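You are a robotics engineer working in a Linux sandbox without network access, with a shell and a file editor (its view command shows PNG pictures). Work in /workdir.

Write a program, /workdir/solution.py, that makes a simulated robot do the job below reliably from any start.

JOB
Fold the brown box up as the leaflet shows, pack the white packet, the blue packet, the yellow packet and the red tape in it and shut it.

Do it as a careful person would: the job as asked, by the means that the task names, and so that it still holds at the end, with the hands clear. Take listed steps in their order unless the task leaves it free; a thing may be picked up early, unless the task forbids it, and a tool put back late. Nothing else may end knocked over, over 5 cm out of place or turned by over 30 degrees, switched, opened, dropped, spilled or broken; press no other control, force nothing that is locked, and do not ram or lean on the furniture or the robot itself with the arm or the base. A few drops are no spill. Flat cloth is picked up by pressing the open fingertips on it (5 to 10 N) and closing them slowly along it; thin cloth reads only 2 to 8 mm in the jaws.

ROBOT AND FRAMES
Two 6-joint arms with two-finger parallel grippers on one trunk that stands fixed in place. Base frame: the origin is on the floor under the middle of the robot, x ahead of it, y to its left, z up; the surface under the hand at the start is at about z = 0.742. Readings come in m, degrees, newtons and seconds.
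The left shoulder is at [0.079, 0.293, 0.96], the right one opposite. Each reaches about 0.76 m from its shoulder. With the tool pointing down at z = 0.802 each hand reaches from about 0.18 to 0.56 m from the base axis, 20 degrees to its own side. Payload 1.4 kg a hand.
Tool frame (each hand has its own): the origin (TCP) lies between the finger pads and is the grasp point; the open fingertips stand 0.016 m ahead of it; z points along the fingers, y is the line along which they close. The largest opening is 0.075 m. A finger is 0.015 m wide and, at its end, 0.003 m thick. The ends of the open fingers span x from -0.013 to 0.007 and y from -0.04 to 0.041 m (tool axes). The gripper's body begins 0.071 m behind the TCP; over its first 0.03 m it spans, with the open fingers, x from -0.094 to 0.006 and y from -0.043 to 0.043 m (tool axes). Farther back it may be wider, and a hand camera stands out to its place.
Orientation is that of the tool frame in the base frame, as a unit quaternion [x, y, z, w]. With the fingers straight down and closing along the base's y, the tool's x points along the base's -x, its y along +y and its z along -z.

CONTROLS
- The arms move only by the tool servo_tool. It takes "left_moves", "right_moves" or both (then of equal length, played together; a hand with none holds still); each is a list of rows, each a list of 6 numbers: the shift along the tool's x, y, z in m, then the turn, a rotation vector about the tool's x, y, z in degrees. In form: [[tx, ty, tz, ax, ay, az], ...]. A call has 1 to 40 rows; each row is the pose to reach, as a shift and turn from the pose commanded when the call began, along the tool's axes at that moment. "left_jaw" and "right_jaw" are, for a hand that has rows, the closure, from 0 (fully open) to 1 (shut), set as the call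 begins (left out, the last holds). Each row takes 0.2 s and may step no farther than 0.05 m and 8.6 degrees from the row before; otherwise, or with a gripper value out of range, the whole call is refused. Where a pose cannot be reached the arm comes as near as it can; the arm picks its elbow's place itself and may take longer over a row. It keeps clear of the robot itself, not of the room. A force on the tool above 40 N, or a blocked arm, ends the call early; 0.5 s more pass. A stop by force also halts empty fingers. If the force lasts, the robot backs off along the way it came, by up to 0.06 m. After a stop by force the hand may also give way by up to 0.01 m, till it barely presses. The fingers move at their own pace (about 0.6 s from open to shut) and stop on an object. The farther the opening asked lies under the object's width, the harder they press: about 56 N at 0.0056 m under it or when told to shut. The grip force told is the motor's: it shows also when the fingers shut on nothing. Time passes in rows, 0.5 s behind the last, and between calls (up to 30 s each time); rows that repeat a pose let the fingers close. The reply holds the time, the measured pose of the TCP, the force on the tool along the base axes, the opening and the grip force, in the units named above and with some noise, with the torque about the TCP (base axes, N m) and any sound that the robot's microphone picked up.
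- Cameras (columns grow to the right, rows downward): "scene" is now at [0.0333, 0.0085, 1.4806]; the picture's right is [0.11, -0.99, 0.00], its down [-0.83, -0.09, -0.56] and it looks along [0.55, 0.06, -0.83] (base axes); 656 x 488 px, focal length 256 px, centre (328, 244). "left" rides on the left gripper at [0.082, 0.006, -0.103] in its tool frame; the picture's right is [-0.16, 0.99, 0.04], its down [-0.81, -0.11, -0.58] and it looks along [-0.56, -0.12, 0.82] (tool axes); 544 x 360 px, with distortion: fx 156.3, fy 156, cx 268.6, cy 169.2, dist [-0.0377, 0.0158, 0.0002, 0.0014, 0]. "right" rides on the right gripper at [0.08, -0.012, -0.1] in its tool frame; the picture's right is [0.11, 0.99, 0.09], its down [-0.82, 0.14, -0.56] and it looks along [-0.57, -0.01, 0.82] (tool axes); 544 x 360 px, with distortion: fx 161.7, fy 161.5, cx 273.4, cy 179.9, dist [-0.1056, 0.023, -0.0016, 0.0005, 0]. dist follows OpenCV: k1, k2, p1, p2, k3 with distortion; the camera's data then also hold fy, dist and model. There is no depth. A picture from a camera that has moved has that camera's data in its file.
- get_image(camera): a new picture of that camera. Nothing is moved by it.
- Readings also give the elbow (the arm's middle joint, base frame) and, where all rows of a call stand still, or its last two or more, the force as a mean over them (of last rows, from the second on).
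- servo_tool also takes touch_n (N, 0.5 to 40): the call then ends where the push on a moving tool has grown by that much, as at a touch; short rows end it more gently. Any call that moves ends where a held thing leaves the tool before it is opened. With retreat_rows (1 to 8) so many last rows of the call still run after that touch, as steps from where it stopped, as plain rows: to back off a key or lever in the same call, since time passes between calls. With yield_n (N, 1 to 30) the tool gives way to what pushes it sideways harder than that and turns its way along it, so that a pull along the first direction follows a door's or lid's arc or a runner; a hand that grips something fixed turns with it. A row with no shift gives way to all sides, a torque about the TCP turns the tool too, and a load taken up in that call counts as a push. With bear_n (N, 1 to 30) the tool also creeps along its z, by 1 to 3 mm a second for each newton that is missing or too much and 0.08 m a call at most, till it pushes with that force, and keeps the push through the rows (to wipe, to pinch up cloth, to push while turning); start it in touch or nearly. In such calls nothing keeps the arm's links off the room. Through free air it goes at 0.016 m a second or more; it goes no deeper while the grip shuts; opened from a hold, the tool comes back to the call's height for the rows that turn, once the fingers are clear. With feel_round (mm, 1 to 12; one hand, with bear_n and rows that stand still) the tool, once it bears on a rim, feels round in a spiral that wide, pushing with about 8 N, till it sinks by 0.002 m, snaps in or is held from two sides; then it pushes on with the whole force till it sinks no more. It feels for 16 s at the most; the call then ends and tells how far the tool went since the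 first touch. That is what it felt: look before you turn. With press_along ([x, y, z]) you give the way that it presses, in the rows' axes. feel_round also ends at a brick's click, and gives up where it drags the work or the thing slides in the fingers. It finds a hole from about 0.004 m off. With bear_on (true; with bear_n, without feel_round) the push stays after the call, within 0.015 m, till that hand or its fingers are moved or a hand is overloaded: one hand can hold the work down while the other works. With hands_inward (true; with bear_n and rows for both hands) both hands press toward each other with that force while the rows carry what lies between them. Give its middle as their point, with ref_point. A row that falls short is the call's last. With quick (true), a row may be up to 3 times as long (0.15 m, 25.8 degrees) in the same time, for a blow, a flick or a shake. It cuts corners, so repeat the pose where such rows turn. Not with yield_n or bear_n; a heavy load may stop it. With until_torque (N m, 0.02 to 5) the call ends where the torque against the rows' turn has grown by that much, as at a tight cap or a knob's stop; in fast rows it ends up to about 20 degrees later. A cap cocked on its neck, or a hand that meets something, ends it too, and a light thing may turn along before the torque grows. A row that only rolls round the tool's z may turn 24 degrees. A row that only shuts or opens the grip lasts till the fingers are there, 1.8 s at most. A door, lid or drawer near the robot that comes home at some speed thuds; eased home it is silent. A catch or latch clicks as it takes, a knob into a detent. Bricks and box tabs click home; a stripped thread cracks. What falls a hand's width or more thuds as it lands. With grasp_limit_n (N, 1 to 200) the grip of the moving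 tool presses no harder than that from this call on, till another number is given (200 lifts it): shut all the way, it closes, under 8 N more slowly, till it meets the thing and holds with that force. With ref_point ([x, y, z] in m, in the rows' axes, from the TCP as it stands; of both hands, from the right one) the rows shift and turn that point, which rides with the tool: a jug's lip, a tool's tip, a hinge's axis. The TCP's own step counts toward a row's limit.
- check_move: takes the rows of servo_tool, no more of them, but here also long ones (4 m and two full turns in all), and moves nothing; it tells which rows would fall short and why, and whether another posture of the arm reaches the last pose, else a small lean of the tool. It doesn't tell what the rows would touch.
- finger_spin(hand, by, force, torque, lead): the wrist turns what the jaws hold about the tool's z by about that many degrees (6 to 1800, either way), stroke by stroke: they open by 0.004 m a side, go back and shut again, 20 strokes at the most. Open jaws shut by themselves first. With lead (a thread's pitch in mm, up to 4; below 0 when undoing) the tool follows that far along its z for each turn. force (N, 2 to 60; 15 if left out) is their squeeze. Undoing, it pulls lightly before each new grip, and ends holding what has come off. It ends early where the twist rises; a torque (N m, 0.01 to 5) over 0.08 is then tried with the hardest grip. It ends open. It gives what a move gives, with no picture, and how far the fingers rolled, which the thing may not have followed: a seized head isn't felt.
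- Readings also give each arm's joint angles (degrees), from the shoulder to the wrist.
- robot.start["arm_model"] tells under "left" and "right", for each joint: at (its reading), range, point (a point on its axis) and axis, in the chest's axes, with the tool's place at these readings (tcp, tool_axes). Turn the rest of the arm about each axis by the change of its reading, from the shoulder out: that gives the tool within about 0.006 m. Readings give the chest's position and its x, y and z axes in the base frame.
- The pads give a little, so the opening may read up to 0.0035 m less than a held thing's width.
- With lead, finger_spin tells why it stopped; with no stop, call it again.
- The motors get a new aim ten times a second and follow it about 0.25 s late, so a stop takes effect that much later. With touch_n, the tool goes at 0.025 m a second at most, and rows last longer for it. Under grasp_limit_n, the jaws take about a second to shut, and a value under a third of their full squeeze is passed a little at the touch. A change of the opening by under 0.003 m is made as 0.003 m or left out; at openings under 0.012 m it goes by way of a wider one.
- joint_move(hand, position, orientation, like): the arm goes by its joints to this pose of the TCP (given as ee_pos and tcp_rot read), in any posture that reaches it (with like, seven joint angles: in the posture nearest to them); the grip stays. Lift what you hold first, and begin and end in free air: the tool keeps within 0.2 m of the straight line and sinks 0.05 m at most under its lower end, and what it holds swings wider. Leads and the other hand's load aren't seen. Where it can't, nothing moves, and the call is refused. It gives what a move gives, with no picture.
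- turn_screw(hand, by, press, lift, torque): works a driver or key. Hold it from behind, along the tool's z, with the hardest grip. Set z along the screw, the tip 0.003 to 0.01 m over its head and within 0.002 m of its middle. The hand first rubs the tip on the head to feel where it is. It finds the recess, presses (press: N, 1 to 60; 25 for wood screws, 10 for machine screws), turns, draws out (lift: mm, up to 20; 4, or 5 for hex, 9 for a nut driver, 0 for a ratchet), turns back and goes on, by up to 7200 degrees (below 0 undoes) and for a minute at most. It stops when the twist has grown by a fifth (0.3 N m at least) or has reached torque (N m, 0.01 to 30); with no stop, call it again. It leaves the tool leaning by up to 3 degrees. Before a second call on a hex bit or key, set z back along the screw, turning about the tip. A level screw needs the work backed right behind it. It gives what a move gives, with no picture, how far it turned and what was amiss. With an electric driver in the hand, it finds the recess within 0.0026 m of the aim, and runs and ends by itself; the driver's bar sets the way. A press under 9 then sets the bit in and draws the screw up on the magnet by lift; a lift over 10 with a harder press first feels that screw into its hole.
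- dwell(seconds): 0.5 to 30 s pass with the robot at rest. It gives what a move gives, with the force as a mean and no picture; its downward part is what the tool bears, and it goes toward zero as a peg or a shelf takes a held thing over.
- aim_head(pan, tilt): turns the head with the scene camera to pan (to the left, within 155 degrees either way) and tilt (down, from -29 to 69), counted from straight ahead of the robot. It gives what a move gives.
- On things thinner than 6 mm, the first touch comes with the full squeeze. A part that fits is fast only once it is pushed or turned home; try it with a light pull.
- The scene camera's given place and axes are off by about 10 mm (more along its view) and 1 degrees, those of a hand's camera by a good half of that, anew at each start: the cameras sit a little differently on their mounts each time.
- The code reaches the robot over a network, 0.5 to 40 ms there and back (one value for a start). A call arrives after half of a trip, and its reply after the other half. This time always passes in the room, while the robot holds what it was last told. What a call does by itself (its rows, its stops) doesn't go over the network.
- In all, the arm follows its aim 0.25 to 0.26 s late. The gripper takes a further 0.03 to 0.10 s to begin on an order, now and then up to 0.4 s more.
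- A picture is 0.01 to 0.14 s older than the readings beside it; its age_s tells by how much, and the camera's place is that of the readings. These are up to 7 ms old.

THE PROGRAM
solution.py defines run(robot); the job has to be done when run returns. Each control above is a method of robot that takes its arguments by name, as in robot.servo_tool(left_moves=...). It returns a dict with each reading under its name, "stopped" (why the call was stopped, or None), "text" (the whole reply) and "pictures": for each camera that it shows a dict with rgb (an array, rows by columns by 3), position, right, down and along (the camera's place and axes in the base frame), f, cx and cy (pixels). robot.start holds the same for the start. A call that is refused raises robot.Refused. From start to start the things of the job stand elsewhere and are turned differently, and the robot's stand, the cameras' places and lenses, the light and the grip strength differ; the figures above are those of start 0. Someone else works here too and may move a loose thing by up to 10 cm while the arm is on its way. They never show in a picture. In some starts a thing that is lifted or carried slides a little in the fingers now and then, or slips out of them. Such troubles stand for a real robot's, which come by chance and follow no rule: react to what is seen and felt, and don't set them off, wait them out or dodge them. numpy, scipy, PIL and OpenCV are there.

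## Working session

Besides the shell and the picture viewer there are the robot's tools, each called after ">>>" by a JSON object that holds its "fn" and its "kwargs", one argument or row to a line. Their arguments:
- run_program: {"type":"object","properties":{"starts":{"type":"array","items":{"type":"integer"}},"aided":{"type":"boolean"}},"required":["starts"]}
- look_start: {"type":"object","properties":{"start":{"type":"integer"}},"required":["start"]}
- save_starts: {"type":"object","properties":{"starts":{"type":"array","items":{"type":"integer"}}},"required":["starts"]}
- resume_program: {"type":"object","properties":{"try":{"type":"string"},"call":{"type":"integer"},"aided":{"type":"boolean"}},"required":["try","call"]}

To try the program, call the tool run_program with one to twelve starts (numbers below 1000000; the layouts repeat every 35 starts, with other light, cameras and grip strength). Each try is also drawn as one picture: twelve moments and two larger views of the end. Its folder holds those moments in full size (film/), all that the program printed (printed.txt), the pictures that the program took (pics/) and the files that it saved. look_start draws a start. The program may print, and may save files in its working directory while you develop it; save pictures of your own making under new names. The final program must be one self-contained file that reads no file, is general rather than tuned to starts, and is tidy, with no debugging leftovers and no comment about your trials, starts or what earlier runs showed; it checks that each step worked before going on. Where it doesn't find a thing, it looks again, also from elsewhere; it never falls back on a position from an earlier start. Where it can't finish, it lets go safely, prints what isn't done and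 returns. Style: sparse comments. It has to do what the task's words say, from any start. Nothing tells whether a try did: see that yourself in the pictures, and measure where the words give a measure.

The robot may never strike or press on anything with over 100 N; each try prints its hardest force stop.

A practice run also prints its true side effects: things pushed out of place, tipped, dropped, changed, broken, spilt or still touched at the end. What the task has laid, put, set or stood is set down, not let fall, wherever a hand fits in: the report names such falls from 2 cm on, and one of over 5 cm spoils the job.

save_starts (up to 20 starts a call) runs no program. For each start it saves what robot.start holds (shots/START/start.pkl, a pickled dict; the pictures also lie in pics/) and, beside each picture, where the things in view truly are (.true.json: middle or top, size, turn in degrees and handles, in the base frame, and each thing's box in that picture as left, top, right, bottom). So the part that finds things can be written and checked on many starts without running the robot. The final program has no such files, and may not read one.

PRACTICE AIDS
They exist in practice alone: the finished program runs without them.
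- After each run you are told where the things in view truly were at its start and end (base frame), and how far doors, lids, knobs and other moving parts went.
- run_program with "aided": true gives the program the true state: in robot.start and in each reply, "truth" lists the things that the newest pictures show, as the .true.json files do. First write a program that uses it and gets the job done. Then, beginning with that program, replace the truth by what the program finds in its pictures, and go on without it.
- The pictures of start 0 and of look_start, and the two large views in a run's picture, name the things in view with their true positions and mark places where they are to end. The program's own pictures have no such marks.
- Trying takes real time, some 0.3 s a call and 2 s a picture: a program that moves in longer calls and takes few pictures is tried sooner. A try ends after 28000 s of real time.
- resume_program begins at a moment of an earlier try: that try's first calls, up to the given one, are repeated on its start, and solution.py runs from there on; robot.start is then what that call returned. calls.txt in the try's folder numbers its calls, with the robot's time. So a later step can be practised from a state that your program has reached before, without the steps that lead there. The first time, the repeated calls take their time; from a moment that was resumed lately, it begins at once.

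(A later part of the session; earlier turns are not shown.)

```bash
cd /workdir/dev && cat pack.py job.py dbg.py mock.py mall.sh b.sh x2.py x4.py x5.py brief.py last.sh
```

```text
from fold import *

# ---------------------------------------------------------------- moving things

HANDY = np.array([0.42, -0.02])  # where both arms get at the box best
INSIDE = np.array([[-70, -68], [70, 76]])  # mm of the floor that the wings and the flap leave free


class Packer(Folder):
    def free(self, thing, more=np.zeros((0, 3))):
        """The room around a thing on the table."""
        others = np.vstack([self.clutter({thing.name}), self.box.cloud(), self.leaflet, more])
        return min(cdist(thing.cloud[::3, :2], others[:, :2]).min(), self.on_table(thing.cloud))

    def packed(self, thing):
        local = apply(invert(self.box.pose), thing.cloud)[:, :2] / MM
        return np.all(local > INSIDE[0] - 9) and np.all(local < INSIDE[1] + 9)

    def slots(self, thing):
        """Places for a thing in the free quarters of the box, with their costs."""
        others, places = self.clutter({thing.name}), []
        for corner, spin in product(corners(*INSIDE.T, [0])[:, :2], range(0, 360, 30 if thing.round else 90)):
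            half = np.sign(corner) * np.roll(thing.size[:2], spin // 90) / 2
            inner, outer = INSIDE.mean(0) + half + 3 * np.sign(corner), corner - half
            for shares in product((0.6, 0), repeat=2):
                pose = self.box.pose @ frame(np.r_[inner + shares * (outer - inner), CARD / 2] * MM, turn(spin * UP))
                if cdist(thing.moved(pose @ invert(thing.pose)).cloud, others).min() > 0.005:
                    places.append((-0.3 * sum(shares), pose))
        return places

    def spots(self, thing, swept=np.zeros((0, 3))):
        """Free places for a thing on the table, with their costs."""
        arm = min(self.arms, key=lambda arm: np.linalg.norm(arm.points[0] - self.box.pose[:3, 3]) - 0.06 * (arm is self.left))
        disc, places = Thing(thing.name, np.eye(4), (72, 72, 20)), []
        for place in corners(np.arange(0.05, 0.5, 0.025), np.arange(0.36, -0.37, -0.025), [0]):
            pose = self.table @ frame(place)
            if self.free(disc.moved(pose), swept) > 0.01:
                cost = max(np.linalg.norm((pose[:3, 3] - arm.points[0])[:2]), 0.42) - place[1] / 2
                places.append((10 * cost, pose))
        places = sorted(places, key=lambda entry: entry[0])[:16]
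        return [(cost, pose @ frame(axes=turn(spin * UP))) for cost, pose in places for spin in range(0, 360, 30)]

    def carries(self, thing, places):
        """Ways to take a thing by two of its sides and set it down at one of the places."""
        def take(grip):
            stance = grip.at(thing.pose[:3, 3] + 0.004 * UP, opening=min(grip.width + grip.play, 0.075))
            stance = stance.shifted(grip.axes[:, 2] * [1, 1, 0] * grip.ahead)
            return [stance.shifted(0.045 * UP), stance, stance.but(opening=grip.width).shifted(lift)]

        def put(way):
            end = grip.path[1].but(pose=way.motion @ grip.path[1].pose, opening=grip.width + 0.007)
            over = [grip.path[2].but(pose=blend(grip.path[2].pose, end.shifted(lift).pose, share)) for share in (0, 0.25, 0.5, 0.75, 1)]
            return [*over, end.shifted(lift / 2), end]

        lift, grips = (self.box.pose[2, 3] + 0.068 - thing.pose[2, 3]) * UP, []
        for arm, spin, lean, play in product(self.arms, range(0, 360, 30 if thing.round else 90), (0, 14, 24, 34, 44), (0.024, 0.011)):
            width = thing.size[1 - spin // 90 % 2] * MM
            grips.append(Poke(arm=arm, axes=thing.pose[:3, :3] @ turn(spin * UP) @ turn(-lean * EY) @ DOWN, width=width, play=play,
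                              dbg=(spin, lean),  #D
                              ahead=0.005 if lean < 40 else -0.012, cost=lean / 60 + 10 * width - 50 * play))
        for grip in islice(self.ranked(grips, take, {thing.name, "floor"}), 14):
            ways = [Poke(arm=grip.arm, grip=grip, motion=pose @ invert(thing.pose), cost=cost) for cost, pose in places]
            yield from islice(self.ranked(ways, put, {thing.name, "floor"}), 3)

    def carry(self, name, places):
        """Takes a thing to one of the places that a function gives for it."""
        way = first(self.carries(self.things[name], places(self.things[name])), "the " + name)
        yield way, way.grip

        arm = way.arm
        self.park(self.other(arm))
        self.travel(arm, way.grip.path[0])
        before = self.things[name].pose
        self.watch_thing(arm, name)
        motion = self.things[name].pose @ invert(before)
        if np.any(np.greater(gap(before, self.things[name].pose), (0.007, 10))):
            return
        above, start, raised = (stance.but(pose=motion @ stance.pose) for stance in way.grip.path)
        self.go(arm, above, start.shifted(0.024 * UP))
        self.settle(arm, arm.goal)
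        self.go(arm, start.but(pose=frame(-0.024 * UP) @ arm.goal), speed=0.04, wait=1); self.say('down', arm)
        if arm.pose[2, 3] > start.pose[2, 3] + 0.008:
            raise Setback(f"the fingers came down on the {name}")
        self.go(arm, start, jaws={arm: 0}, grasp_limit_n=10, wait=6); self.say('grip', arm)
        for leg in ([raised], way.path[1:-2], [way.path[-1].shifted(-0.002 * UP)]):
            if abs(arm.opening - way.grip.width) > 0.006:
                raise Setback(f"the {name} is not in the fingers")
            self.go(arm, *leg, jaws=None, speed=0.06, wait=1); self.say('leg', arm)
        self.go(arm, way.path[-1], grasp_limit_n=200, wait=2)
        self.go(arm, way.path[-3].but(opening=way.path[-1].opening), speed=0.06)
        self.things[name] = self.things[name].moved(way.motion @ invert(motion))
        self.watch_thing(arm, name)

    def slide(self, name):
        """Draws a thing that is too far off to be gripped nearer with a fingertip."""
        def path(way):
            stance = way.at(way.place, 0 if thing.round else 4)
            end = stance.but(pose=frame(way.shift) @ stance.pose, push=stance.push[:3] - 0.5 * stance.push[2] * unit(way.shift))
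            return [stance.shifted(0.03 * UP), stance, end, end.shifted(0.03 * UP)]

        thing, ways = self.things[name], []
        for arm, swerve, length in product(self.arms, (0, -25, 25, -50, 50), (0.09, 0.05)):
            shift = turn(swerve * UP) @ unit((arm.points[0] - thing.pose[:3, 3]) * [1, 1, 0]) * length
            if min(self.free(thing.moved(frame(shift * share))) for share in (0.25, 0.5, 0.75, 1)) > min(self.free(thing) - 0.002, 0.008):
                place = thing.pose[:3, 3] + (thing.size[2] - 8 * thing.round) * MM * UP + 0.004 * unit(shift)
                for way in self.pokes(place, (35, 45, 55, 62, 68), (0, -90, 90), arms=[arm]):
                    way.shift, way.cost = shift, way.cost + abs(swerve) / 60 - 10 * length
                    ways.append(way)
        way = first(self.ranked(ways, path, {name}), "the " + name)
        yield way

        self.park(self.other(way.arm))
        self.land(way.arm, *way.path[:2]); self.say('on', way.arm)
        self.go(way.arm, way.path[2], speed=0.03); self.say('slid', way.arm)
        self.leave(way.arm, way.path[3])
        self.things[name] = thing.moved(frame(way.shift))
        self.watch_thing(way.arm, name)

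    def awkwardness(self, pose):
        return np.linalg.norm(pose[:2, 3] - HANDY) + 0.002 * gap(pose, frame(axes=turn(180 * UP)))[1]

    def courses(self):
        """Courses on which the box could slide elsewhere, handiest end first, each with what it sweeps and the things in its way."""
        start, found = self.box.pose, []
        shape = apply(invert(start), self.box.cloud()[::3])
        middles = np.array([thing.pose[:2, 3] for thing in self.things.values()])
        wanted = np.minimum(cdist(middles, apply(start, shape)[:, :2]).min(1) - 0.003, 0.06)
        front = apply(invert(self.table), self.leaflet)[:, 0].min()
        for x, y, yaw in product(np.arange(0.1, 0.25, 0.02), np.arange(-0.04, 0.29, 0.03), range(-24, 33, 8)):
            end = self.table @ frame([x, y, CARD / 2 * MM], turn((180 + yaw) * UP))
            local = apply(invert(self.table) @ end, shape)
            if local[:, 0].max() > front - 0.012 or local[:, 1].max() > TABLE[2, 1] * MM:
                continue
            course = [blend(start, end, share) for share in np.linspace(0, 1, 4)]
            swept = np.vstack([apply(pose, shape) for pose in course])
            blocking = [name for name, near in zip(self.things, cdist(middles, swept[:, :2]).min(1) < wanted) if near]
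            found.append((self.awkwardness(end) + gap(start, end)[0] / 4 + 0.08 * len(blocking), course, swept, blocking))
        return [entry[1:] for entry in sorted(found, key=lambda entry: entry[0])]

    def drag(self, course):
        """Slides the box by one of its raised sides."""
        def path(way):
            grip = way.around(self.box.bent({way.name: way.tilt}), way.name, 30)
            moved = [grip.but(pose=pose @ invert(course[0]) @ grip.pose, box=Carton(pose, grip.box.angles)) for pose in course]
            start, end = grip.but(opening=0.04), moved[-1].but(opening=0.04)
            return [start.backed(0.05), start, *moved, end, end.backed(0.05)]

        ways = [Straddle(**vars(way), name=name) for name in SIDES if self.box.angles[name] > 45
                for way in self.straddles(name, (0, -40, 40), (0, -15, 15, -30, 30), np.minimum(self.box.angles[name] + np.array([15, 5]), 90))]
        way = first(self.ranked(ways, path, SIDES), "the box's sides")
        yield way

        self.park(self.other(way.arm))
        self.travel(way.arm, way.path[0])
        self.go(way.arm, way.path[1])
        self.go(way.arm, way.path[2], wait=3); self.say('pinched', way.arm)
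        self.go(way.arm, *way.path[3:-2], speed=0.05); self.say('dragged', way.arm)
        self.box = Carton(course[-1], self.box.angles)
        self.go(way.arm, way.path[-2], wait=2)
        self.go(way.arm, way.path[-1])
        self.watch(way.arm, {})
from pack import *

# ---------------------------------------------------------------- the job


class Job(Packer):
    def possible(self, moves, pose, without=()):
        """Whether the moves would have roomy ways with the box at a pose."""
        kept = self.box, self.things
        self.box, self.demand = Carton(pose, self.box.angles), 0.3
        self.things = {name: thing for name, thing in self.things.items() if name not in without}
        try:
            for move, *arguments in moves:
                next(move(*arguments))
            return True
        except NoWay:
            return False
        finally:
            (self.box, self.things), self.demand = kept, 0.0

    def act(self, move, *arguments):
        try:
            for ways in move(*arguments):
                self.planned(move, arguments, ways)  #D
                pass
        except Setback as setback:
            log('  SETBACK', setback)  #D
            self.withdraw()
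            self.watch(None, {})

    def do(self, *move, then=()):
        """Makes a move; first brings the box to where it and the later ones can be made."""
        for _ in range(6):
            try:
                for later, *arguments in then:
                    next(later(*arguments))
                return self.act(*move)
            except NoWay as lack:
                log('  no way', lack, WHYS); WHYS.clear()  #D
                for course, swept, blocking in self.courses():
                    if self.possible([move, *then], course[-1], blocking) and self.possible([(self.drag, course)], course[0], blocking):
                        break
                else:
                    raise lack
            log('  course', six(course[-1])[[0, 1, 5]], blocking)  #D
            if blocking:
                self.act(self.carry, blocking[0], lambda thing: self.spots(thing, swept))
            else:
                self.act(self.drag, course)
        raise Failed("the box doesn't get to a place where it can be worked on")

    def centre(self):
        """Slides the box to a handier place, if there is one."""
        for course, _, blocking in self.courses():
            if not blocking and self.awkwardness(course[-1]) < self.awkwardness(self.box.pose) - 0.04:
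                if self.possible([(self.drag, course)], self.box.pose):
                    return self.act(self.drag, course)

    def crease(self, name, enough, held):
        for _ in range(12):
            angle = self.box.crease(name)[2]
            if angle >= enough:
                return
            self.do(self.fold_ear if "ear" in name else self.stroke if angle < 52 else self.lay_over, name, held)
            self.whim = self.whim + 0.4 if self.box.crease(name)[2] < min(angle + 4, enough) else 0
        raise Failed(f"the {name} doesn't stay folded")

    def front(self):
        presses = [0, -45, 45]
        for _ in range(9):
            wall, bend = self.box.angles["front wall"], self.box.angles["wall top"] + self.box.angles["inner wall"]
            if bend > 160:
                if self.clicks >= 2 or not presses:
                    return
                self.do(self.lock_front, presses.pop(0))
            elif bend > 48:
                self.do(self.roll_front)
            elif wall > 26:
                self.do(self.crease_top)
            elif 2 * wall + bend > 11:
                self.do(self.raise_front)
            else:
                self.crease("inner wall", 10, 50)
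        raise Failed("the front wall doesn't lock")

    def pack(self):
        for _ in range(20):
            loose = [name for name, thing in self.things.items() if not self.packed(thing)]
            if not loose:
                return
            moves = [(self.carry, name, self.slots) for name in loose] + [(self.carry, name, self.spots) for name in loose]
            for move in moves + [(self.slide, name) for name in loose]:
                try:
                    self.act(*move)
                    break
                except NoWay:
                    pass
            else:
                raise NoWay(f"no hand gets at the {loose[0]}")
        raise Failed("the things don't get into the box")

    def work(self):
        for side in SIDES[::1 if self.box.pose[0, 3] < 0.39 else -1]:
            self.crease(side, 84, 150)
            self.centre()
        for ear in ("left front", "right front", "left back", "right back"):
            self.crease(ear + " ear", 80, 150)
        self.front()
        self.centre()
        for side in ("left", "right"):
            self.crease(side + " wing", 87, 155)
        self.crease("flap", 45, 97)
        self.do(self.raise_back, then=[(self.shut,)])
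        self.pack()
        self.act(self.shut)
from job import *
import pickle, os, re, time
np.set_printoptions(precision=1, suppress=True, linewidth=220)
SHORT={'right side':'Rs','left side':'Ls','right front ear':'RFe','left front ear':'LFe','right back ear':'RBe','left back ear':'LBe','front wall':'fw','wall top':'top','inner wall':'in','back wall':'bw','lid':'lid','right wing':'Rw','left wing':'Lw','flap':'flap'}
def pname(t): return t['name'][10:].replace('lid ','')
class Spy:
    def __init__(self, robot, calls=0):
        self.r, self.calls, self.start, self.Refused, self.truth = robot, calls, robot.start, robot.Refused, robot.start.get('truth')
        self.known={t['name']:t for t in self.truth or []}; self.age={}
    def __getattr__(self, name):
        def call(**k):
            self.calls += 1
            reply = getattr(self.r, name)(**k)
            self.truth = reply.get('truth'); self.reply={k:v for k,v in reply.items() if k!='pictures'}; self.time=reply.get('time_s',0)
            self.known.update({t['name']:t for t in self.truth or []}); self.age.update({t['name']:self.calls for t in self.truth or []})
            extra = [l[:150] for l in reply['text'].split('\n') if not re.match(r'(left|right)(_| joints)|time_s|chest|head|taken|stops so far|stopped in', l)]
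            if extra or reply['stopped']: log('  #', self.calls, name, (reply['stopped'] or '')[:120], extra)
            return reply
        return call
    def moved(self,*a): pass
    def state(self):
        out = []
        for t in self.truth or []:
            if t['name'] == 'brown box': out.insert(0, "box%.0f,%.0f/%.0f"%(*np.array(t['centre'][:2])*1000,t['yaw'])+('/T%.0f'%t['tilt'] if t['tilt']>1 else ''))
            elif pname(t) in SHORT and 'now' in t: out.append(f"{SHORT[pname(t)]}={t['now']:.0f}")
            elif t['name'] in SIZES: out.append(t['name'][0].upper()+"=%.0f,%.0f,%.0f/%.0f"%(*np.array(t['centre'])*1000,t['yaw'])+('/T%.0f'%t['tilt'] if t.get('tilt',0)>2 else ''))
        return ' '.join(out[:1] + sorted(o for o in out[1:]))
def state_of(rig):
    d={k: v for k, v in rig.__dict__.items() if k not in ('arms','left','right','robot','views')}
    d['box']=(rig.box.pose,rig.box.angles); d['things']={n:(t.pose,t.size) for n,t in rig.things.items()}
    return rig.robot.calls,d,[dict(a.__dict__) for a in rig.arms],rig.robot.known
def save(rig, name=None):
    os.makedirs('st',exist_ok=True); pickle.dump(state_of(rig), open(f'st/{name or rig.robot.calls}.pkl', 'wb'))
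def load(cls, robot, path):
    calls, d, arms, known = pickle.load(open('/workdir/runs/' + path.replace('/','/st/') + '.pkl', 'rb'))
    rig = cls.__new__(cls); rig.__dict__.update(d); rig.arms = []
    if robot: rig.robot = Spy(robot, calls); rig.robot.known={**known,**rig.robot.known}
    for a in arms:
        arm = Arm.__new__(Arm); arm.__dict__.update(a); rig.arms.append(arm)
    rig.left, rig.right = rig.arms
    rig.box=Carton(*rig.box); rig.things={n:Thing(n,*v) for n,v in rig.things.items()}
    return rig
LAST=set()
def tell(rig, what, *arms):
    global LAST
    B = invert(rig.box.pose); f=lambda v:','.join(f'{x:.0f}' for x in v)
    now=[w for w in rig.robot.state().replace('=-0','=0').split()]
    new=[w for w in now if w not in LAST and not (w.endswith('=0') and not any(l.startswith(w[:-1]) for l in LAST))]
    LAST={l for l in LAST if '=' in l and not any(l.split('=')[0]==w.split('=')[0] for w in now)}|set(now)
    log(f'  {rig.robot.calls} {what}:', *[f"{a.name[0]} {f(apply(B, a.pose[:3,3])*1000)} e{f(B[:3,:3]@(a.pose-a.goal)[:3,3]*1000)} F{f(B[:3,:3]@a.force)}"+(f" o{a.opening*1000:.1f}" if a.opening>.0005 else '') for a in arms], '|', *new)
def true_box(rig):
    angles=dict(rig.box.angles); pose=rig.box.pose
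    for t in rig.robot.known.values():
        if pname(t) in angles and 'now' in t: angles[pname(t)]=t['now']
        if t['name']=='brown box': pose=rig.off@frame([*t['centre'][:2],pose[2,3]],turn(UP*t['yaw']))
    return Carton(pose,angles)
def true_thing(rig,name,like=None):
    t=rig.robot.known[name]; P=rig.off@frame([*t['centre'][:2],rig.table[2,3]],turn(UP*t['yaw']))
    if like is not None:
        P=min((P@frame(axes=turn(UP*a)) for a in (range(360) if 'tape' in name else (0,180))),key=lambda p:gap(p,like)[1]); P[2,3]=like[2,3]
    return Thing(name,P)
def describe(w):
    return w.arm.name[0]+str(tuple(round(float(x)) for x in (*getattr(w,'dbg',()),*(getattr(w,k) for k in ('along','flip','lean','tilt') if hasattr(w,k))))).replace(' ','')+'%.1f'%w.ease
class Dev(Job):
    quiet=(); snaps=()
    def snap(self,*cams):
        os.makedirs('my',exist_ok=True)
        for c in cams or ('scene','left','right'):
            im=np.asarray(self.robot.get_image(camera=c)['pictures'][c]['rgb'])[...,::-1]; cv2.imwrite(f'my/{self.robot.calls%1000:03d}_{c}.png',im)
    def say(self,w,way):
        if w in self.snaps: self.snap(*self.snaps[w].split())
        if w in self.quiet: return
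        if isinstance(way,Arm): return tell(self,w,way)
        a=way.arm; f=apply(invert(true_box(self).pose@invert(self.box.pose)@way.hinge if self.robot.truth else way.hinge)@a.pose,[[0,a.opening/2,0],[0,-a.opening/2,0]])[:,1:]*1000
        tell(self,w+" "+','.join('%.0f'%x for x in f[np.argsort(f[:,0])].ravel()),a)
    def planned(self,move,args,ways):
        WHYS.clear()
        if self.robot.calls: save(self)
        log(f'{self.robot.calls} {move.__name__}',*[a if isinstance(a,(str,int,float)) else getattr(a,'__name__','') for a in args],*map(describe,ways if isinstance(ways,tuple) else [ways]),*([six(args[0][-1])[[0,1,5]]] if move.__name__=='drag' else []))
def pack_view(v): return dict(rgb=cv2.imencode('.png',v.rgb.astype(np.uint8))[1],focal=v.focal,centre=v.centre,dist=v.dist,given=v.given,pose=v.pose,arm=v.arm and v.arm.name,angles=v.angles,hidden=np.packbits(v.hidden))
def unpack_view(d):
    v=View.__new__(View); v.__dict__.update(d); v.rgb=(v.rgb if v.rgb.ndim==3 else cv2.imdecode(v.rgb,1)).astype(np.float32); v.hidden=np.unpackbits(v.hidden).reshape(v.rgb.shape[:2]); return v
from dbg import *
import sys, kin, traceback
class Fake:
    calls=0; Refused=KeyError
    def __init__(s,st): s.start=st
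    def dwell(s,**k): pass
class Mock(Dev):
    def say(s,*a): pass
    def send(s,rows,jaws=None,**o):
        for a,r in rows.items():
            a.aim=r[-1]; q,g=a.motors(a.goal,a.push); a.read=a.forward(q+g*SAG/(SAG+SOFTNESS))
            if jaws and a in jaws: a.opening=jaws[a] or (o.get('grasp_limit_n')==10)*s.width
        return dict(stopped=None)
    def planned(s,m,a,w):
        Dev.planned(s,m,a,w)
        if m.__name__==s.stop: raise Failed('stop')
        if m.__name__=='carry': s.width=w[1].width
    def jump(s,a,p): a.goal=a.aim=p; a.read=a.forward(a.motors(p)[0])
    def watch(s,arm,angles):
        s.box=s.box.bent(angles)
    def watch_thing(s,arm,name): pass
    def insist(s,arm,st,most,**o): s.go(arm,st); return 0
def setup(n):
    L=pickle.load(open('/workdir/dev/layouts.pkl','rb'))[n]
    m=Mock(Fake(pickle.load(open(f'/workdir/shots/{n}/start.pkl','rb')))); m.width=0
    m.box=Carton(L['b']@frame([0,0,.0015])); m.furnish(L['t'],L['t']@frame([.355,0,0]))
    m.things={k:Thing(k,frame([*t['centre'][:2],L['z']],turn(UP*t['yaw']))) for k,t in L['T'].items() if k in SIZES}
    for a in m.arms: m.jump(a,m.parked(a))
    return m
if __name__=='__main__':
  for n in map(int,sys.argv[1:]):
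    os.makedirs(f'/tmp/mock/{n}',exist_ok=True); os.chdir(f'/tmp/mock/{n}'); open('log.txt','w'); t0=time.time()
    m=setup(n); res='ok'; m.stop=os.environ.get('STOP')
    try: m.work()
    except Failed as e: res=f'FAILED {e} {WHYS}'
    T=open('log.txt').read()
    print(n,'%.0fs'%(time.time()-t0),'drags',T.count('0 drag'),'carries',T.count('0 carry'),'slides',T.count('0 slide'),'lacks',T.count('lacks'),res,flush=True)
cd /workdir/dev; export OMP_NUM_THREADS=1; (python3 mock.py $(seq 0 2 34) > /tmp/m0.txt 2>&1 & python3 mock.py $(seq 1 2 34) > /tmp/m1.txt 2>&1; wait); sort -n /tmp/m0.txt /tmp/m1.txt | cut -c1-200
cd /workdir/dev; python3 build.py kin arm body carton vis rig plan watch fold pack job dbg $@ && python3 -m pyflakes /workdir/solution.py 2>/dev/null | head; python3 -c "import ast;ast.parse(open(\"/workdir/solution.py\").read())"
from aided import *
def run(robot):
    rig=Aided(Spy(robot)); rig.begin(); rig.stop=None; rig.quiet=('tilt','press','close','start','squeeze','stand','pinched','dragged','under','break')
    guarded(rig,rig.work)
from aided import *
def run(robot):
    s=resumed(robot); s.record=False; s.quiet=('insist',)
    def f():
        s.act(s.roll_front)
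        if s.box.angles['inner wall']>80: s.act(s.lock_front,0)
    guarded(s,f)
from aided import *
def run(robot):
    s=Aided(Spy(robot)); s.record=False; s.begin(); s.quiet=('tilt','press','close','start','squeeze','stand','pinched','dragged','lift','under')
    def f():
        s.crease("inner wall",16,50)
        for m in ((s.raise_front,),(s.crease_top,),(s.roll_front,),(s.lock_front,0)): s.act(*m)
    guarded(s,f)
import sys,glob,re
# one line per run of moves
for d in sorted(glob.glob(f'/workdir/runs/{sys.argv[1]}*')):
    out=[];last=None
    for l in open(d+'/log.txt'):
        l=l.rstrip()
        m=re.match(r'(\d+) ([a-z_]+) ?([a-z ]*)',l)
        if m:
            key=m.group(2)+' '+m.group(3).strip()
            if key!=last: out.append(f'| {m.group(1)} '+(m.group(2) if m.group(2) not in('stroke','fold_ear') else '')+(' '+m.group(3)[:1] if m.group(2) in('carry','slide') else ''))
            last=key
        elif ' watch:' in l: out.append(','.join(w for w in l.split('|')[1].split() if not re.match(r'box|[BRWY]=',w)) or '.')
        elif 'click' in l or 'thud' in l: out.append(re.search('heard: ([a-z, ]*)',l).group(1).upper())
        elif 'SETBACK' in l or 'lacks' in l or 'ERR' in l: out.append('<'+l.strip()[:60]+'>')
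        elif l.startswith(('END','DONE')): out.append(l[:230])
    t=' '.join(out)
    if len(sys.argv)>2 and sys.argv[2] in t: t=t[t.index(sys.argv[2])-5:]
    print(d.split('/')[-1],t)
cd /workdir; d=$(ls -d runs/* | tail -1); cat $d/log.txt | cut -c1-220; python3 dev/show.py $(basename $d) $@
```

View /workdir/start0/pics/000_scene.png

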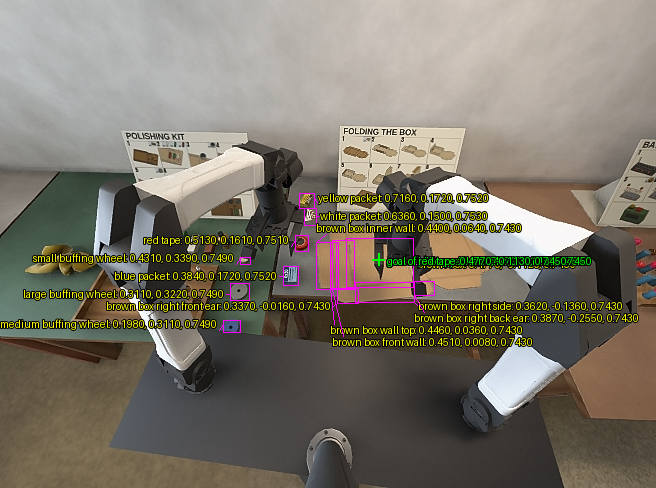

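```bash
cd /workdir && awk '/crease_top/,/wing/' runs/092_start8/log.txt | cut -c1-170 | head -120
```

```text
326 crease_top l(-42,0,0,14)1.0
  334 around 24,41,45,21: l 43,-131,31 e1,-1,-2 F-0,-1,-1 o29.7 |
  335 clamp 34,35,36,33: l 41,-129,34 e-1,-1,1 F-0,-1,1 o2.4 | box466,-85/173 fw=42 in=5 top=2
  336 flat 46,6,48,4: l 43,-141,5 e1,3,4 F1,0,26 o3.5 | box465,-84/173 fw=4 in=2 top=42
  337 bend 49,3,52,4: l 44,-142,4 e2,5,0 F2,0,19 o2.8 | box464,-87/173 bw=-1 fw=0 in=-1 top=105
  338 held 49,3,52,4: l 44,-142,4 e2,5,0 F2,0,19 o2.8 | in=5 top=99
  339 back 52,2,54,2: l 41,-147,2 e-1,-1,-1 F-1,1,3 o2.4 | box464,-85/172 top=75
  347 watch: | box463,-90/172 bw=0 fw=10 in=7 top=55
347 roll_front l(0,0,-12,-46)1.0 r(30,-45,0)0.6
  356 insist: l 1,-118,30 e1,0,-1 F-0,-1,-1 o74.9 |
  356 roll -5,57,47,3: l 1,-118,30 e1,0,-1 F-0,-1,-1 o74.9 |
  357 insist: l -1,-115,36 e-1,-3,-4 F1,-0,-1 o74.9 | fw=18
  357 roll -8,63,44,10: l -1,-115,36 e-1,-3,-4 F1,-0,-1 o74.9 |
  358 insist: l -1,-110,46 e-1,-4,-3 F0,-1,-1 o74.9 | fw=30
  359 insist: l -1,-109,49 e-1,-3,-1 F-1,-1,-1 o74.9 | fw=33
  359 roll -14,75,38,22: l -1,-109,49 e-1,-3,-1 F-1,-1,-1 o74.9 |
  360 insist: l -1,-102,57 e-1,-3,-1 F1,-2,-1 o74.9 | fw=45
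  360 roll -21,83,32,30: l -1,-102,57 e-1,-3,-1 F1,-2,-1 o74.9 |
  361 insist: l -2,-97,59 e-2,-5,-4 F-3,-1,-2 o74.9 | fw=52
  362 insist: l -1,-95,60 e-1,-3,-3 F-5,-3,-3 o74.9 | fw=54
  362 roll -28,86,25,33: l -1,-95,60 e-1,-3,-3 F-5,-3,-3 o74.9 |
  363 insist: l -1,-86,64 e-1,-3,-1 F-1,-4,0 o74.9 | fw=69
  363 roll -37,91,15,38: l -1,-86,64 e-1,-3,-1 F-1,-4,0 o74.9 |
  364 insist: l -1,-74,67 e-1,0,0 F4,-5,-2 o74.9 | LFe=92 RFe=90 fw=87
  364 roll -49,94,3,40: l -1,-74,67 e-1,0,0 F4,-5,-2 o74.9 |
  365 insist: l 0,-74,67 e0,1,2 F0,-2,-0 o70.3 | LFe=96 RFe=93 fw=89 top=54
  365 roll -47,92,2,42: l 0,-74,67 e0,1,2 F0,-2,-0 o70.3 |
  366 insist: l 0,-75,67 e0,2,4 F-1,-2,0 o65.5 | LFe=98 RFe=95 fw=91
  366 roll -44,91,1,43: l 0,-75,67 e0,2,4 F-1,-2,0 o65.5 |
  367 insist: l -0,-77,66 e-0,3,5 F-4,-4,1 o60.5 |
  368 insist: l -0,-77,66 e-0,3,4 F-2,-2,0 o60.5 |
  368 roll -41,88,1,43: l -0,-77,66 e-0,3,4 F-2,-2,0 o60.5 |
  369 insist: l 1,-82,59 e1,0,-1 F-0,-2,0 o52.8 | LFe=95 RFe=92 fw=89
  369 roll -32,79,2,39: l 1,-82,59 e1,0,-1 F-0,-2,0 o52.8 |
  370 insist: l 1,-78,57 e1,1,0 F-2,-2,-2 o49.7 | LFe=97 RFe=94 fw=90 in=10
  370 roll -38,72,1,42: l 1,-78,57 e1,1,0 F-2,-2,-2 o49.7 |
  371 insist: l 1,-75,53 e1,2,1 F6,-3,1 o49.7 | LFe=99 Ls=84 RFe=97 Rs=85 fw=91 in=15 top=61
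  371 roll -44,64,0,42: l 1,-75,53 e1,2,1 F6,-3,1 o49.7 |
  372 insist: l 1,-74,51 e1,2,4 F5,-4,1 o46.9 | Ls=85 RFe=98 in=20 top=66
  372 roll -45,57,0,45: l 1,-74,51 e1,2,4 F5,-4,1 o46.9 |
  373 insist: l 1,-75,51 e1,1,9 F6,-5,4 o43.7 | LFe=98 Ls=86 Rs=86 in=24 top=68
  374 insist: l 1,-75,51 e1,1,8 F1,-4,4 o43.7 | in=25
  375 insist: l 1,-75,49 e1,1,6 F-2,-2,9 o43.7 | in=30
  376 insist: l 1,-75,46 e1,1,4 F3,-4,10 o43.7 | in=32
  376 roll -44,48,0,45: l 1,-75,46 e1,1,4 F3,-4,10 o43.7 |
  377 insist: l -1,-76,31 e-1,1,-8 F3,-3,5 o41.6 | LFe=93 Ls=90 RFe=93 Rs=90 in=30 top=94
  378 insist: l -1,-76,31 e-1,1,-7 F-5,1,5 o41.6 |
  379 insist: l -1,-76,30 e-1,1,-8 F-0,-2,2 o41.6 | top=95
  380 insist: l -1,-76,30 e-1,1,-8 F-3,1,3 o41.6 |
  381 insist: l -1,-76,29 e-1,1,-9 F6,-5,-1 o41.6 | in=29
  381 roll -41,29,1,29: l -1,-76,29 e-1,1,-9 F6,-5,-1 o41.6 |
  382 insist: l -2,-78,30 e-2,1,-3 F-3,0,-2 o39.2 | in=30
  382 roll -39,30,1,30: l -2,-78,30 e-2,1,-3 F-3,0,-2 o39.2 |
  # 383 servo_tool stopped in row 1 (left hand): the held thing left the tool; the commanded pose is now the measured one []
  384 insist: l -2,-80,30 e-2,1,2 F-1,-2,1 o35.0 | box464,-90/172 LFe=92 RFe=92 fw=90 in=31 top=97
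  384 roll -35,30,0,30: l -2,-80,30 e-2,1,2 F-1,-2,1 o35.0 |
  385 insist: l -2,-81,29 e-2,1,5 F-4,-1,2 o31.8 | in=34 top=98
  386 insist: l -2,-81,30 e-2,1,6 F0,-1,0 o31.8 | RFe=91
  387 insist: l -2,-81,30 e-2,1,6 F-2,-1,1 o31.8 | LFe=91
  388 insist: l -2,-81,31 e-2,1,7 F-6,2,5 o31.8 |
  # 389 servo_tool stopped in row 1 (left hand): the held thing left the tool; the commanded pose is now the measured one []
  390 insist: l -2,-81,30 e-2,1,6 F-3,-2,6 o31.5 | box464,-89/172 LFe=90 RFe=90
  390 roll -32,30,-1,30: l -2,-81,30 e-2,1,6 F-3,-2,6 o31.5 |
  # 391 servo_tool stopped in row 1 (left hand): the held thing left the tool; the commanded pose is now the measured one []
  392 insist: l -3,-85,26 e-3,-1,6 F6,-5,5 o26.9 | box464,-88/172 LFe=92 RFe=92 in=48 top=96
  393 insist: l -3,-85,23 e-3,-0,3 F-3,-1,6 o26.9 | in=51 top=97
  393 roll -27,23,-0,23: l -3,-85,23 e-3,-0,3 F-3,-1,6 o26.9 |
  # 394 servo_tool stopped in row 1 (left hand): the held thing left the tool; the commanded pose is now the measured one []
  395 insist: l -3,-88,22 e-3,-1,4 F-1,-3,7 o21.0 | box465,-87/172 LFe=91 RFe=90 in=61
  396 insist: l -4,-88,23 e-4,-1,5 F-3,-2,11 o21.0 |
  397 insist: l -4,-88,23 e-4,-1,5 F-2,-1,11 o21.0 |
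  398 insist: l -4,-88,23 e-4,-0,5 F-2,-3,11 o21.0 |
  399 insist: l -4,-88,23 e-4,-0,5 F-3,-4,12 o21.0 |
  399 roll -23,23,-2,23: l -4,-88,23 e-4,-0,5 F-3,-4,12 o21.0 |
  400 insist: l -4,-88,23 e-4,2,7 F-1,-4,12 o19.6 | in=66 top=93
  401 insist: l -4,-89,23 e-4,2,7 F2,-5,12 o19.2 | LFe=90 in=68 top=92
  402 insist: l -4,-88,23 e-4,2,7 F-1,-5,15 o19.2 |
  403 insist: l -4,-88,24 e-4,2,7 F0,-5,16 o19.2 | Rs=89
  404 insist: l -4,-88,24 e-4,2,8 F-4,-5,18 o18.9 | Ls=89
  404 roll -21,24,-2,24: l -4,-88,24 e-4,2,8 F-4,-5,18 o18.9 |
  405 insist: l -4,-89,24 e-4,4,9 F-0,-6,21 o17.1 | fw=89 in=77 top=86
  406 insist: l -4,-89,24 e-4,4,9 F3,-7,21 o16.4 | box465,-88/172 in=80 top=85
  407 insist: l -4,-90,24 e-4,4,8 F-1,-5,24 o16.4 | in=81 top=84
  408 insist: l -4,-89,24 e-4,4,9 F1,-7,24 o16.4 | in=82
  409 insist: l -4,-90,24 e-4,4,9 F1,-6,23 o16.1 | top=83
  409 roll -17,25,-1,24: l -4,-90,24 e-4,4,9 F1,-6,23 o16.1 |
  410 squeezed -17,25,-1,24: l -4,-90,24 e-4,4,9 F2,-5,24 o15.7 | in=85 top=81
  411 open -31,8,5,7: l 2,-86,7 e2,8,-8 F-0,1,1 o36.0 | LFe=89 RFe=89 fw=88 in=68 top=79
  420 watch: | box464,-89/172 Ls=87 RFe=87 Rs=87 fw=52 in=48 top=56
420 roll_front l(0,0,-12,-46)1.0 r(30,-45,0)0.7
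  427 insist: l -2,-97,59 e-2,-0,1 F3,-1,0 o74.9 |
  427 roll -25,86,27,32: l -2,-97,59 e-2,-0,1 F3,-1,0 o74.9 |
  428 insist: l -2,-96,59 e-2,-3,-2 F0,0,-1 o74.9 | fw=53
  428 roll -26,86,26,32: l -2,-96,59 e-2,-3,-2 F0,0,-1 o74.9 |
  429 insist: l -1,-92,62 e-1,-2,-1 F1,-1,-1 o74.9 | fw=60
  429 roll -30,88,22,35: l -1,-92,62 e-1,-2,-1 F1,-1,-1 o74.9 |
  430 insist: l -1,-88,64 e-1,-2,-1 F3,-1,-1 o74.9 | fw=66
  430 roll -35,91,18,37: l -1,-88,64 e-1,-2,-1 F3,-1,-1 o74.9 |
  431 insist: l -1,-84,66 e-1,-2,-0 F-0,-1,-2 o74.9 | RFe=88 fw=72
  431 roll -38,93,14,39: l -1,-84,66 e-1,-2,-0 F-0,-1,-2 o74.9 |
  432 insist: l -1,-81,66 e-1,-2,-0 F1,-2,-1 o74.9 | fw=77
  432 roll -42,93,10,40: l -1,-81,66 e-1,-2,-0 F1,-2,-1 o74.9 |
  433 insist: l -1,-74,68 e-1,-0,1 F-3,-2,-1 o74.9 | RFe=89 fw=86
  433 roll -48,95,4,41: l -1,-74,68 e-1,-0,1 F-3,-2,-1 o74.9 |
  434 insist: l -1,-76,68 e-1,0,2 F-4,-1,-0 o70.0 | fw=88
  434 roll -45,93,3,42: l -1,-76,68 e-1,0,2 F-4,-1,-0 o70.0 |
  435 insist: l -0,-77,64 e-0,1,1 F-0,-2,1 o65.1 | LFe=91
  435 roll -42,88,3,41: l -0,-77,64 e-0,1,1 F-0,-2,1 o65.1 |
  436 insist: l 0,-78,63 e0,2,1 F-1,-2,1 o60.2 | RFe=90 fw=89
  436 roll -40,84,2,41: l 0,-78,63 e0,2,1 F-1,-2,1 o60.2 |
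  437 insist: l 1,-83,60 e1,-1,-1 F-0,-2,1 o52.5 | RFe=89 fw=87 top=55
  437 roll -31,80,4,40: l 1,-83,60 e1,-1,-1 F-0,-2,1 o52.5 |
  438 insist: l 2,-79,54 e2,-0,-3 F2,-3,-0 o52.5 | fw=86
  438 roll -38,70,4,38: l 2,-79,54 e2,-0,-3 F2,-3,-0 o52.5 |
  439 insist: l 2,-78,49 e2,-2,-3 F5,-4,-1 o48.6 | fw=85
  439 roll -40,60,4,39: l 2,-78,49 e2,-2,-3 F5,-4,-1 o48.6 |
  440 insist: l 2,-77,45 e2,-1,-2 F3,-3,-1 o45.8 | fw=87
  440 roll -42,50,3,39: l 2,-77,45 e2,-1,-2 F3,-3,-1 o45.8 |
  441 insist: l 2,-75,44 e2,1,1 F5,-5,-1 o45.8 | RFe=91 fw=90 top=58
  441 roll -45,45,1,43: l 2,-75,44 e2,1,1 F5,-5,-1 o45.8 |
```

```bash
cd /workdir && for s in 8 3 39 88 94; do echo == $s; awk '/crease_top/,/wing/' runs/092_start$s/log.txt | grep -E "squeezed|open|watch|ridge|click|^[0-9]|SETBACK|force" | cut -c1-150 | head -24; done
```

```text
== 8
326 crease_top l(-42,0,0,14)1.0
  347 watch: | box463,-90/172 bw=0 fw=10 in=7 top=55
347 roll_front l(0,0,-12,-46)1.0 r(30,-45,0)0.6
  410 squeezed -17,25,-1,24: l -4,-90,24 e-4,4,9 F2,-5,24 o15.7 | in=85 top=81
  411 open -31,8,5,7: l 2,-86,7 e2,8,-8 F-0,1,1 o36.0 | LFe=89 RFe=89 fw=88 in=68 top=79
  420 watch: | box464,-89/172 Ls=87 RFe=87 Rs=87 fw=52 in=48 top=56
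420 roll_front l(0,0,-12,-46)1.0 r(30,-45,0)0.7
  459 squeezed -9,20,-0,20: l -3,-92,20 e-3,1,4 F-1,-1,8 o8.8 | fw=90 in=108 top=72
  460 open -15,12,14,12: l 4,-96,12 e4,-3,-4 F-0,-0,-1 o28.7 | in=103 top=76
  467 watch: | Ls=89 Rs=89 in=102 top=77
467 lock_front 0 l(-5,15,90)1.0
  # 472 servo_tool  ['heard: click, click']
  472 ridge: l 2,-92,52 e2,0,-3 F-2,3,28 | in=87 top=92
  473 ridge: l 3,-92,49 e3,-0,-6 F-1,2,30 | Ls=90 Rs=90 in=85 top=95
  476 watch: |
476 drag  r(0,0,0,90)1.0 [423.7 -15.6 180. ]
  486 watch: | box423,-13/180
486 stroke left wing 155 r(0,0,0,30)1.0
== 3
368 crease_top l(-26,0,0,14)1.0
  382 watch: | box412,-155/179 fw=10 in=7 top=60
382 roll_front l(-45,0,0,-46)1.0 r(15,-45,20)0.6
  448 squeezed -16,23,-0,23: l 47,-92,23 e2,1,9 F2,-12,26 o16.3 | box413,-150/180 in=85 top=80
  449 open -33,9,3,8: l 40,-86,9 e-5,7,-5 F-2,2,-1 o36.4 | LFe=90 Ls=89 RFe=89 Rs=88 fw=88 in=66 top=82
  458 watch: | LFe=89 Ls=88 Rs=86 fw=52 in=48 top=61
458 roll_front l(-45,0,0,-46)1.0 r(15,-45,20)0.7
  505 squeezed -8,19,1,19: l 45,-96,19 e-0,-3,5 F1,-12,19 o8.7 | box411,-146/-179 LFe=90 RFe=90 in=107 top=73
  506 open -25,8,4,8: l 41,-89,8 e-4,4,-6 F-1,2,0 o28.7 | in=99 top=80
  # 507 servo_tool  ['heard: click, click']
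  512 watch: |
512 drag  r(0,0,0,90)1.0 [420.8 -21.2 177.1]
  524 watch: | box419,-20/176 Rs=90
524 stroke left wing 155 r(0,0,0,30)1.0
== 39
362 crease_top l(-26,0,-10,14)1.0
  374 watch: | box410,-196/-179 fw=11 in=7 top=54
374 roll_front l(-45,0,-12,-46)1.0 r(0,0,20)0.6
  # 423 servo_tool stopped in row 1 (left hand): the force on the tool passed its limit at 81 N (the readings are from after the stop); the []
  SETBACK the left hand was stopped
  428 watch: | box408,-214/-178 LFe=89 RFe=89 Rs=85 fw=53 in=32 top=55
428 roll_front l(-25,0,-24,-46)1.0 r(15,0,35)1.0
  479 squeezed -7,17,2,18: l 28,-97,18 e3,-4,0 F1,-11,5 o8.4 | in=109 top=71
  480 open -26,14,2,14: l 30,-88,14 e5,6,-3 F1,0,0 o28.6 | in=108 top=70
  486 watch: |
486 lock_front 0 r(-5,0,-90)1.0
  493 ridge: r 3,-89,54 e3,3,-1 F1,0,26 | in=107
  494 ridge: r 4,-89,52 e4,3,-3 F0,-0,29 | top=71
  499 watch: | top=70
499 lock_front -45 r(-5,0,90)1.0
  505 ridge: r -41,-91,51 e4,1,-4 F1,-1,27 | in=106 top=71
  506 ridge: r -41,-91,52 e4,1,-3 F-0,-0,29 |
  511 watch: | top=70
511 lock_front 45 r(-5,0,-90)1.0
  517 ridge: r 48,-91,53 e3,1,-2 F1,2,26 | top=71
  518 ridge: r 49,-91,52 e4,1,-3 F-0,-0,30 | in=105
  523 watch: | in=106 top=70
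523 drag  r(0,0,0,90)1.0 [413.7 -66.  178.7]
  534 watch: | box415,-63/179 Rs=90
== 88
292 crease_top l(-42,0,0,14)1.0
  308 watch: | box471,-84/169 fw=10 in=11 top=54
308 roll_front l(0,0,-12,-46)1.0 r(15,-45,20)0.9
  365 squeezed -8,21,1,21: l -1,-92,21 e-1,1,5 F2,-2,18 o8.7 | box473,-85/169 Ls=88 fw=90 in=106
  # 366 servo_tool stopped in row 2 (left hand): the force on the tool passed its limit at 40 N (the readings are from after the stop); the []
  SETBACK the left hand was stopped
  376 watch: | Ls=89 Rs=89 in=101 top=78
376 lock_front 0 l(-5,15,90)1.0
  # 381 servo_tool  ['heard: click, click']
  381 ridge: l 2,-92,50 e2,-0,-5 F1,1,28 | in=87 top=92
  382 ridge: l 2,-93,50 e2,-1,-5 F1,1,30 | Ls=90 Rs=90 in=85 top=95
  388 watch: |
388 drag  r(0,0,0,90)1.0 [417.6 -16.7 177.1]
  396 watch: | box421,-14/177
396 stroke left wing 155 r(0,0,0,30)1.0
== 94
308 crease_top l(-26,0,-10,14)1.0
  324 watch: | box403,-120/179 bw=0 fw=10 in=7 top=57
324 roll_front l(-25,0,0,-46)1.0 r(15,-45,20)0.3
  SETBACK the inner wall jams
  # 365 servo_tool stopped in row 2 (right hand): the force on the tool passed its limit at 58 N (the readings are from after the stop); th []
  374 watch: | box400,-141/179 RFe=91 Rs=85 bw=0 fw=52 in=32 top=57
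374 roll_front l(-45,0,0,-46)1.0 r(15,-45,20)0.5
  # 425 servo_tool stopped in row 1 (left hand): the held thing left the tool; the commanded pose is now the measured one ['heard: click, click']
  427 squeezed -7,5,2,6: l 47,-101,5 e2,-8,-9 F3,-12,20 o8.6 | box393,-134/179 top=81
  428 open -27,8,1,7: l 39,-91,7 e-6,3,-7 F2,-2,0 o28.8 | in=99 top=80
  434 watch: | in=98 top=81
434 drag  r(0,0,0,90)1.0 [416.7 -14.3 178.8]
  446 watch: | box415,-13/179 Rs=90
446 stroke left wing 155 r(0,0,0,30)1.0
```

```bash
cd /workdir && for s in 8 3 39 88 94; do echo == $s; awk '/^[0-9]+ lay_over/{p=1;print;next} /^[0-9]+ /{p=0} p' runs/092_start$s/log.txt | grep -E "^[0-9]|pinch|held|watch" | sed -e 's/: [lr] [-0-9,]* / /' -e 's/box[-0-9,/]*//' | cut -c1-90 | paste - - - - | tr -s ' \t' ' '; done
```

```text
== 8
89 lay_over right side 150 r(-50,180,-22,28)1.0 95 pinch 6,46,8,46 e-16,-1,6 F-1,1,2 o2.4 | Rs=82 99 held -38,30,-35,32 e2,1,8 F2,-2,25 o4.2 | RBe=-27 RFe=-26 Rs=148 104 watch: | Rs=87
181 lay_over left side 150 r(50,0,22,28)1.0 187 pinch 4,46,6,46 e2,-1,5 F3,1,2 o2.4 | Ls=86 191 held -40,27,-37,29 e-10,-3,4 F-2,-1,22 o3.5 | LBe=-27 LFe=-26 Ls=148 196 watch: | Ls=87
532 lay_over left wing 155 r(0,0,0,28)1.0 535 pinch 3,32,5,32 e9,1,1 F2,0,2 o2.4 | Lw=87 539 held -21,22,-19,24 e-13,-1,8 F3,0,23 o2.8 | 544 watch: | Lw=74
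544 lay_over left wing 155 r(0,0,0,28)1.0 548 pinch 2,33,4,33 e4,-1,-1 F1,1,0 o2.1 | Lw=88 552 held -24,21,-21,23 e-11,-2,8 F2,1,23 o3.2 | Lw=130 560 watch: | top=94
560 lay_over left wing 155 r(0,0,0,28)1.0 565 pinch 2,33,4,33 e3,-1,-0 F1,-0,1 o2.1 | Lw=89 569 held -40,4,-33,7 e3,-4,-9 F-1,0,17 o8.0 | 574 watch: |
627 lay_over right wing 155 r(0,0,0,28)1.0 633 pinch 2,35,4,35 e-10,-1,5 F-0,0,1 o2.1 | Rw=85 637 held -41,5,-35,8 e-3,1,-8 F4,1,19 o6.6 | 642 watch: | Rw=103
== 3
82 lay_over right side 150 r(0,180,-12,28)1.0 86 pinch 14,39,19,39 e-3,-2,1 F-1,1,4 o5.3 | Rs=68 90 held -38,28,-34,30 e6,-1,7 F0,-1,23 o4.4 | RBe=-23 RFe=-23 Rs=146 97 watch: | Rs=86
171 lay_over left side 150 r(0,0,0,28)1.0 174 pinch 3,39,6,39 e12,-0,1 F2,1,2 o2.4 | Ls=86 178 held -27,26,-24,28 e-11,-2,6 F1,-1,22 o3.7 | Ls=130 Rs=85 185 watch: | Ls=77
185 lay_over left side 150 r(0,0,0,28)1.0 189 pinch 2,38,4,38 e4,-0,-3 F-4,-1,0 o2.0 | Ls=89 193 held -22,26,-20,28 e-12,-1,6 F-0,-1,22 o2.7 | Ls=124 198 watch: | Ls=77
198 lay_over left side 150 r(0,180,0,28)1.0 205 pinch 1,41,3,41 e2,-1,0 F2,2,0 o2.0 | Ls=89 209 held -34,25,-29,28 e-11,-4,5 F1,0,20 o5.1 | LBe=-8 LFe=-8 Ls=140 214 watch: | Ls=83
214 lay_over left side 150 r(0,0,0,28)1.0 217 pinch 2,39,4,39 e4,0,-3 F1,-0,0 o2.4 | Ls=88 221 held -26,26,-23,28 e-9,-3,6 F-1,-2,19 o3.7 | Ls=130 226 watch: | Ls=83
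226 lay_over left side 150 r(0,180,0,28)1.0 232 pinch 2,45,4,45 e1,-1,3 F-0,-1,2 o2.2 | Ls=88 236 held -38,25,-34,27 e-2,-3,5 F2,-0,25 o4.3 | LBe=-30 LFe=-30 Ls=149 RFe=-8 243 watch: | Ls=88
572 lay_over left wing 155 r(0,0,0,28)1.0 578 pinch 1,34,4,34 e3,-2,3 F0,1,1 o2.2 | Lw=87 582 held -39,3,-32,6 e7,0,-10 F-4,-0,14 o7.8 | 590 watch: |
636 lay_over right wing 155 r(0,0,0,28)1.0 641 pinch 7,34,11,34 e-5,-1,3 F0,0,5 o3.6 | Rw=76 645 held -42,5,-36,7 e-5,0,-9 F4,-0,18 o6.5 | 650 watch: | Rw=103
== 39
104 lay_over right side 150 r(0,0,0,28)1.0 107 pinch 14,38,20,38 e-3,0,1 F-1,-2,5 o5.7 | Rs=67 111 held -35,27,-31,30 e7,1,8 F2,0,23 o5.0 | RBe=-16 RFe=-15 Rs=143 116 watch: | Rs=84
180 lay_over left side 150 r(0,180,0,28)1.0 186 pinch 5,42,8,42 e5,2,3 F2,-0,3 o2.7 | Ls=84 190 held -35,25,-31,28 e-9,3,6 F-0,1,22 o4.6 | LBe=-21 LFe=-21 Ls=145 199 watch: | Ls=86
588 lay_over left wing 155 r(0,0,0,28)1.0 594 pinch 3,34,5,34 e2,-2,2 F0,-0,0 o2.1 | Lw=89 598 held -38,4,-30,8 e1,4,-9 F-4,-1,14 o9.0 | 607 watch: | fw=52
664 lay_over right wing 155 r(0,0,0,28)1.0 670 pinch 0,34,2,34 e-12,0,4 F1,2,3 o2.1 | Rw=86 674 held -40,5,-33,10 e-2,0,-7 F1,0,18 o8.8 | 682 watch: | Rw=102
== 88
87 lay_over right side 150 r(-25,0,-12,28)1.0 91 pinch 10,41,14,41 e-5,-1,2 F-2,-1,5 o3.9 | Rs=75 95 held -35,28,-31,30 e8,2,7 F-1,-2,23 o4.6 | RBe=-17 RFe=-17 Rs=144 100 watch: | Rs=85
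149 lay_over left side 150 r(25,180,22,28)1.0 156 pinch 8,46,10,46 e3,-0,6 F-4,-3,2 o2.5 | Ls=79 Rs=84 160 held -41,27,-38,28 e-6,0,4 F-0,-1,24 o3.2 | LBe=-36 LFe=-36 Ls=151 167 watch: | Ls=88
460 lay_over left wing 155 r(0,0,0,28)1.0 464 pinch -1,33,1,33 e7,0,1 F4,0,2 o2.3 | Lw=86 468 held -40,3,-33,6 e6,3,-10 F-4,-2,14 o7.6 | 476 watch: |
538 lay_over right wing 155 r(0,0,0,28)1.0 543 pinch 1,34,3,33 e-10,0,2 F-4,-0,3 o2.3 | Rw=86 547 held -39,5,-32,8 e-2,0,-8 F-1,-1,19 o8.0 | 552 watch: |
== 94
83 lay_over right side 150 r(0,0,0,28)1.0 86 pinch 3,42,5,42 e-10,-0,4 F-0,-0,2 o2.3 | Rs=85 90 held -35,28,-31,30 e10,1,8 F2,2,23 o4.6 | RBe=-17 RFe=-17 Rs=144 97 watch: | Rs=85
158 lay_over left side 150 r(0,180,0,28)1.0 163 pinch 2,40,5,40 e5,1,3 F-2,-1,1 o2.3 | Ls=87 167 held -34,26,-29,28 e-11,-1,6 F-2,1,22 o5.0 | LBe=-10 LFe=-10 Ls=141 172 watch: | Ls=83
172 lay_over left side 150 r(0,180,0,28)1.0 176 pinch 2,44,4,44 e2,0,2 F-5,-3,1 o2.1 | Ls=88 180 held -36,26,-32,28 e-2,0,6 F0,1,24 o4.4 | LBe=-27 LFe=-27 Ls=148 187 watch: | Ls=87
492 lay_over left wing 155 r(0,0,0,28)1.0 498 pinch 4,37,6,37 e2,-2,5 F-3,-0,0 o2.3 | Lw=86 502 held -38,4,-33,7 e4,1,-9 F-0,-0,18 o6.1 | 510 watch: |
552 lay_over right wing 155 r(0,0,0,28)1.0 557 pinch 4,35,6,35 e-11,-2,5 F1,1,4 o2.5 | Rw=82 561 held -40,5,-34,8 e-6,-1,-8 F1,-0,20 o6.9 | 566 watch: | Rw=103
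```

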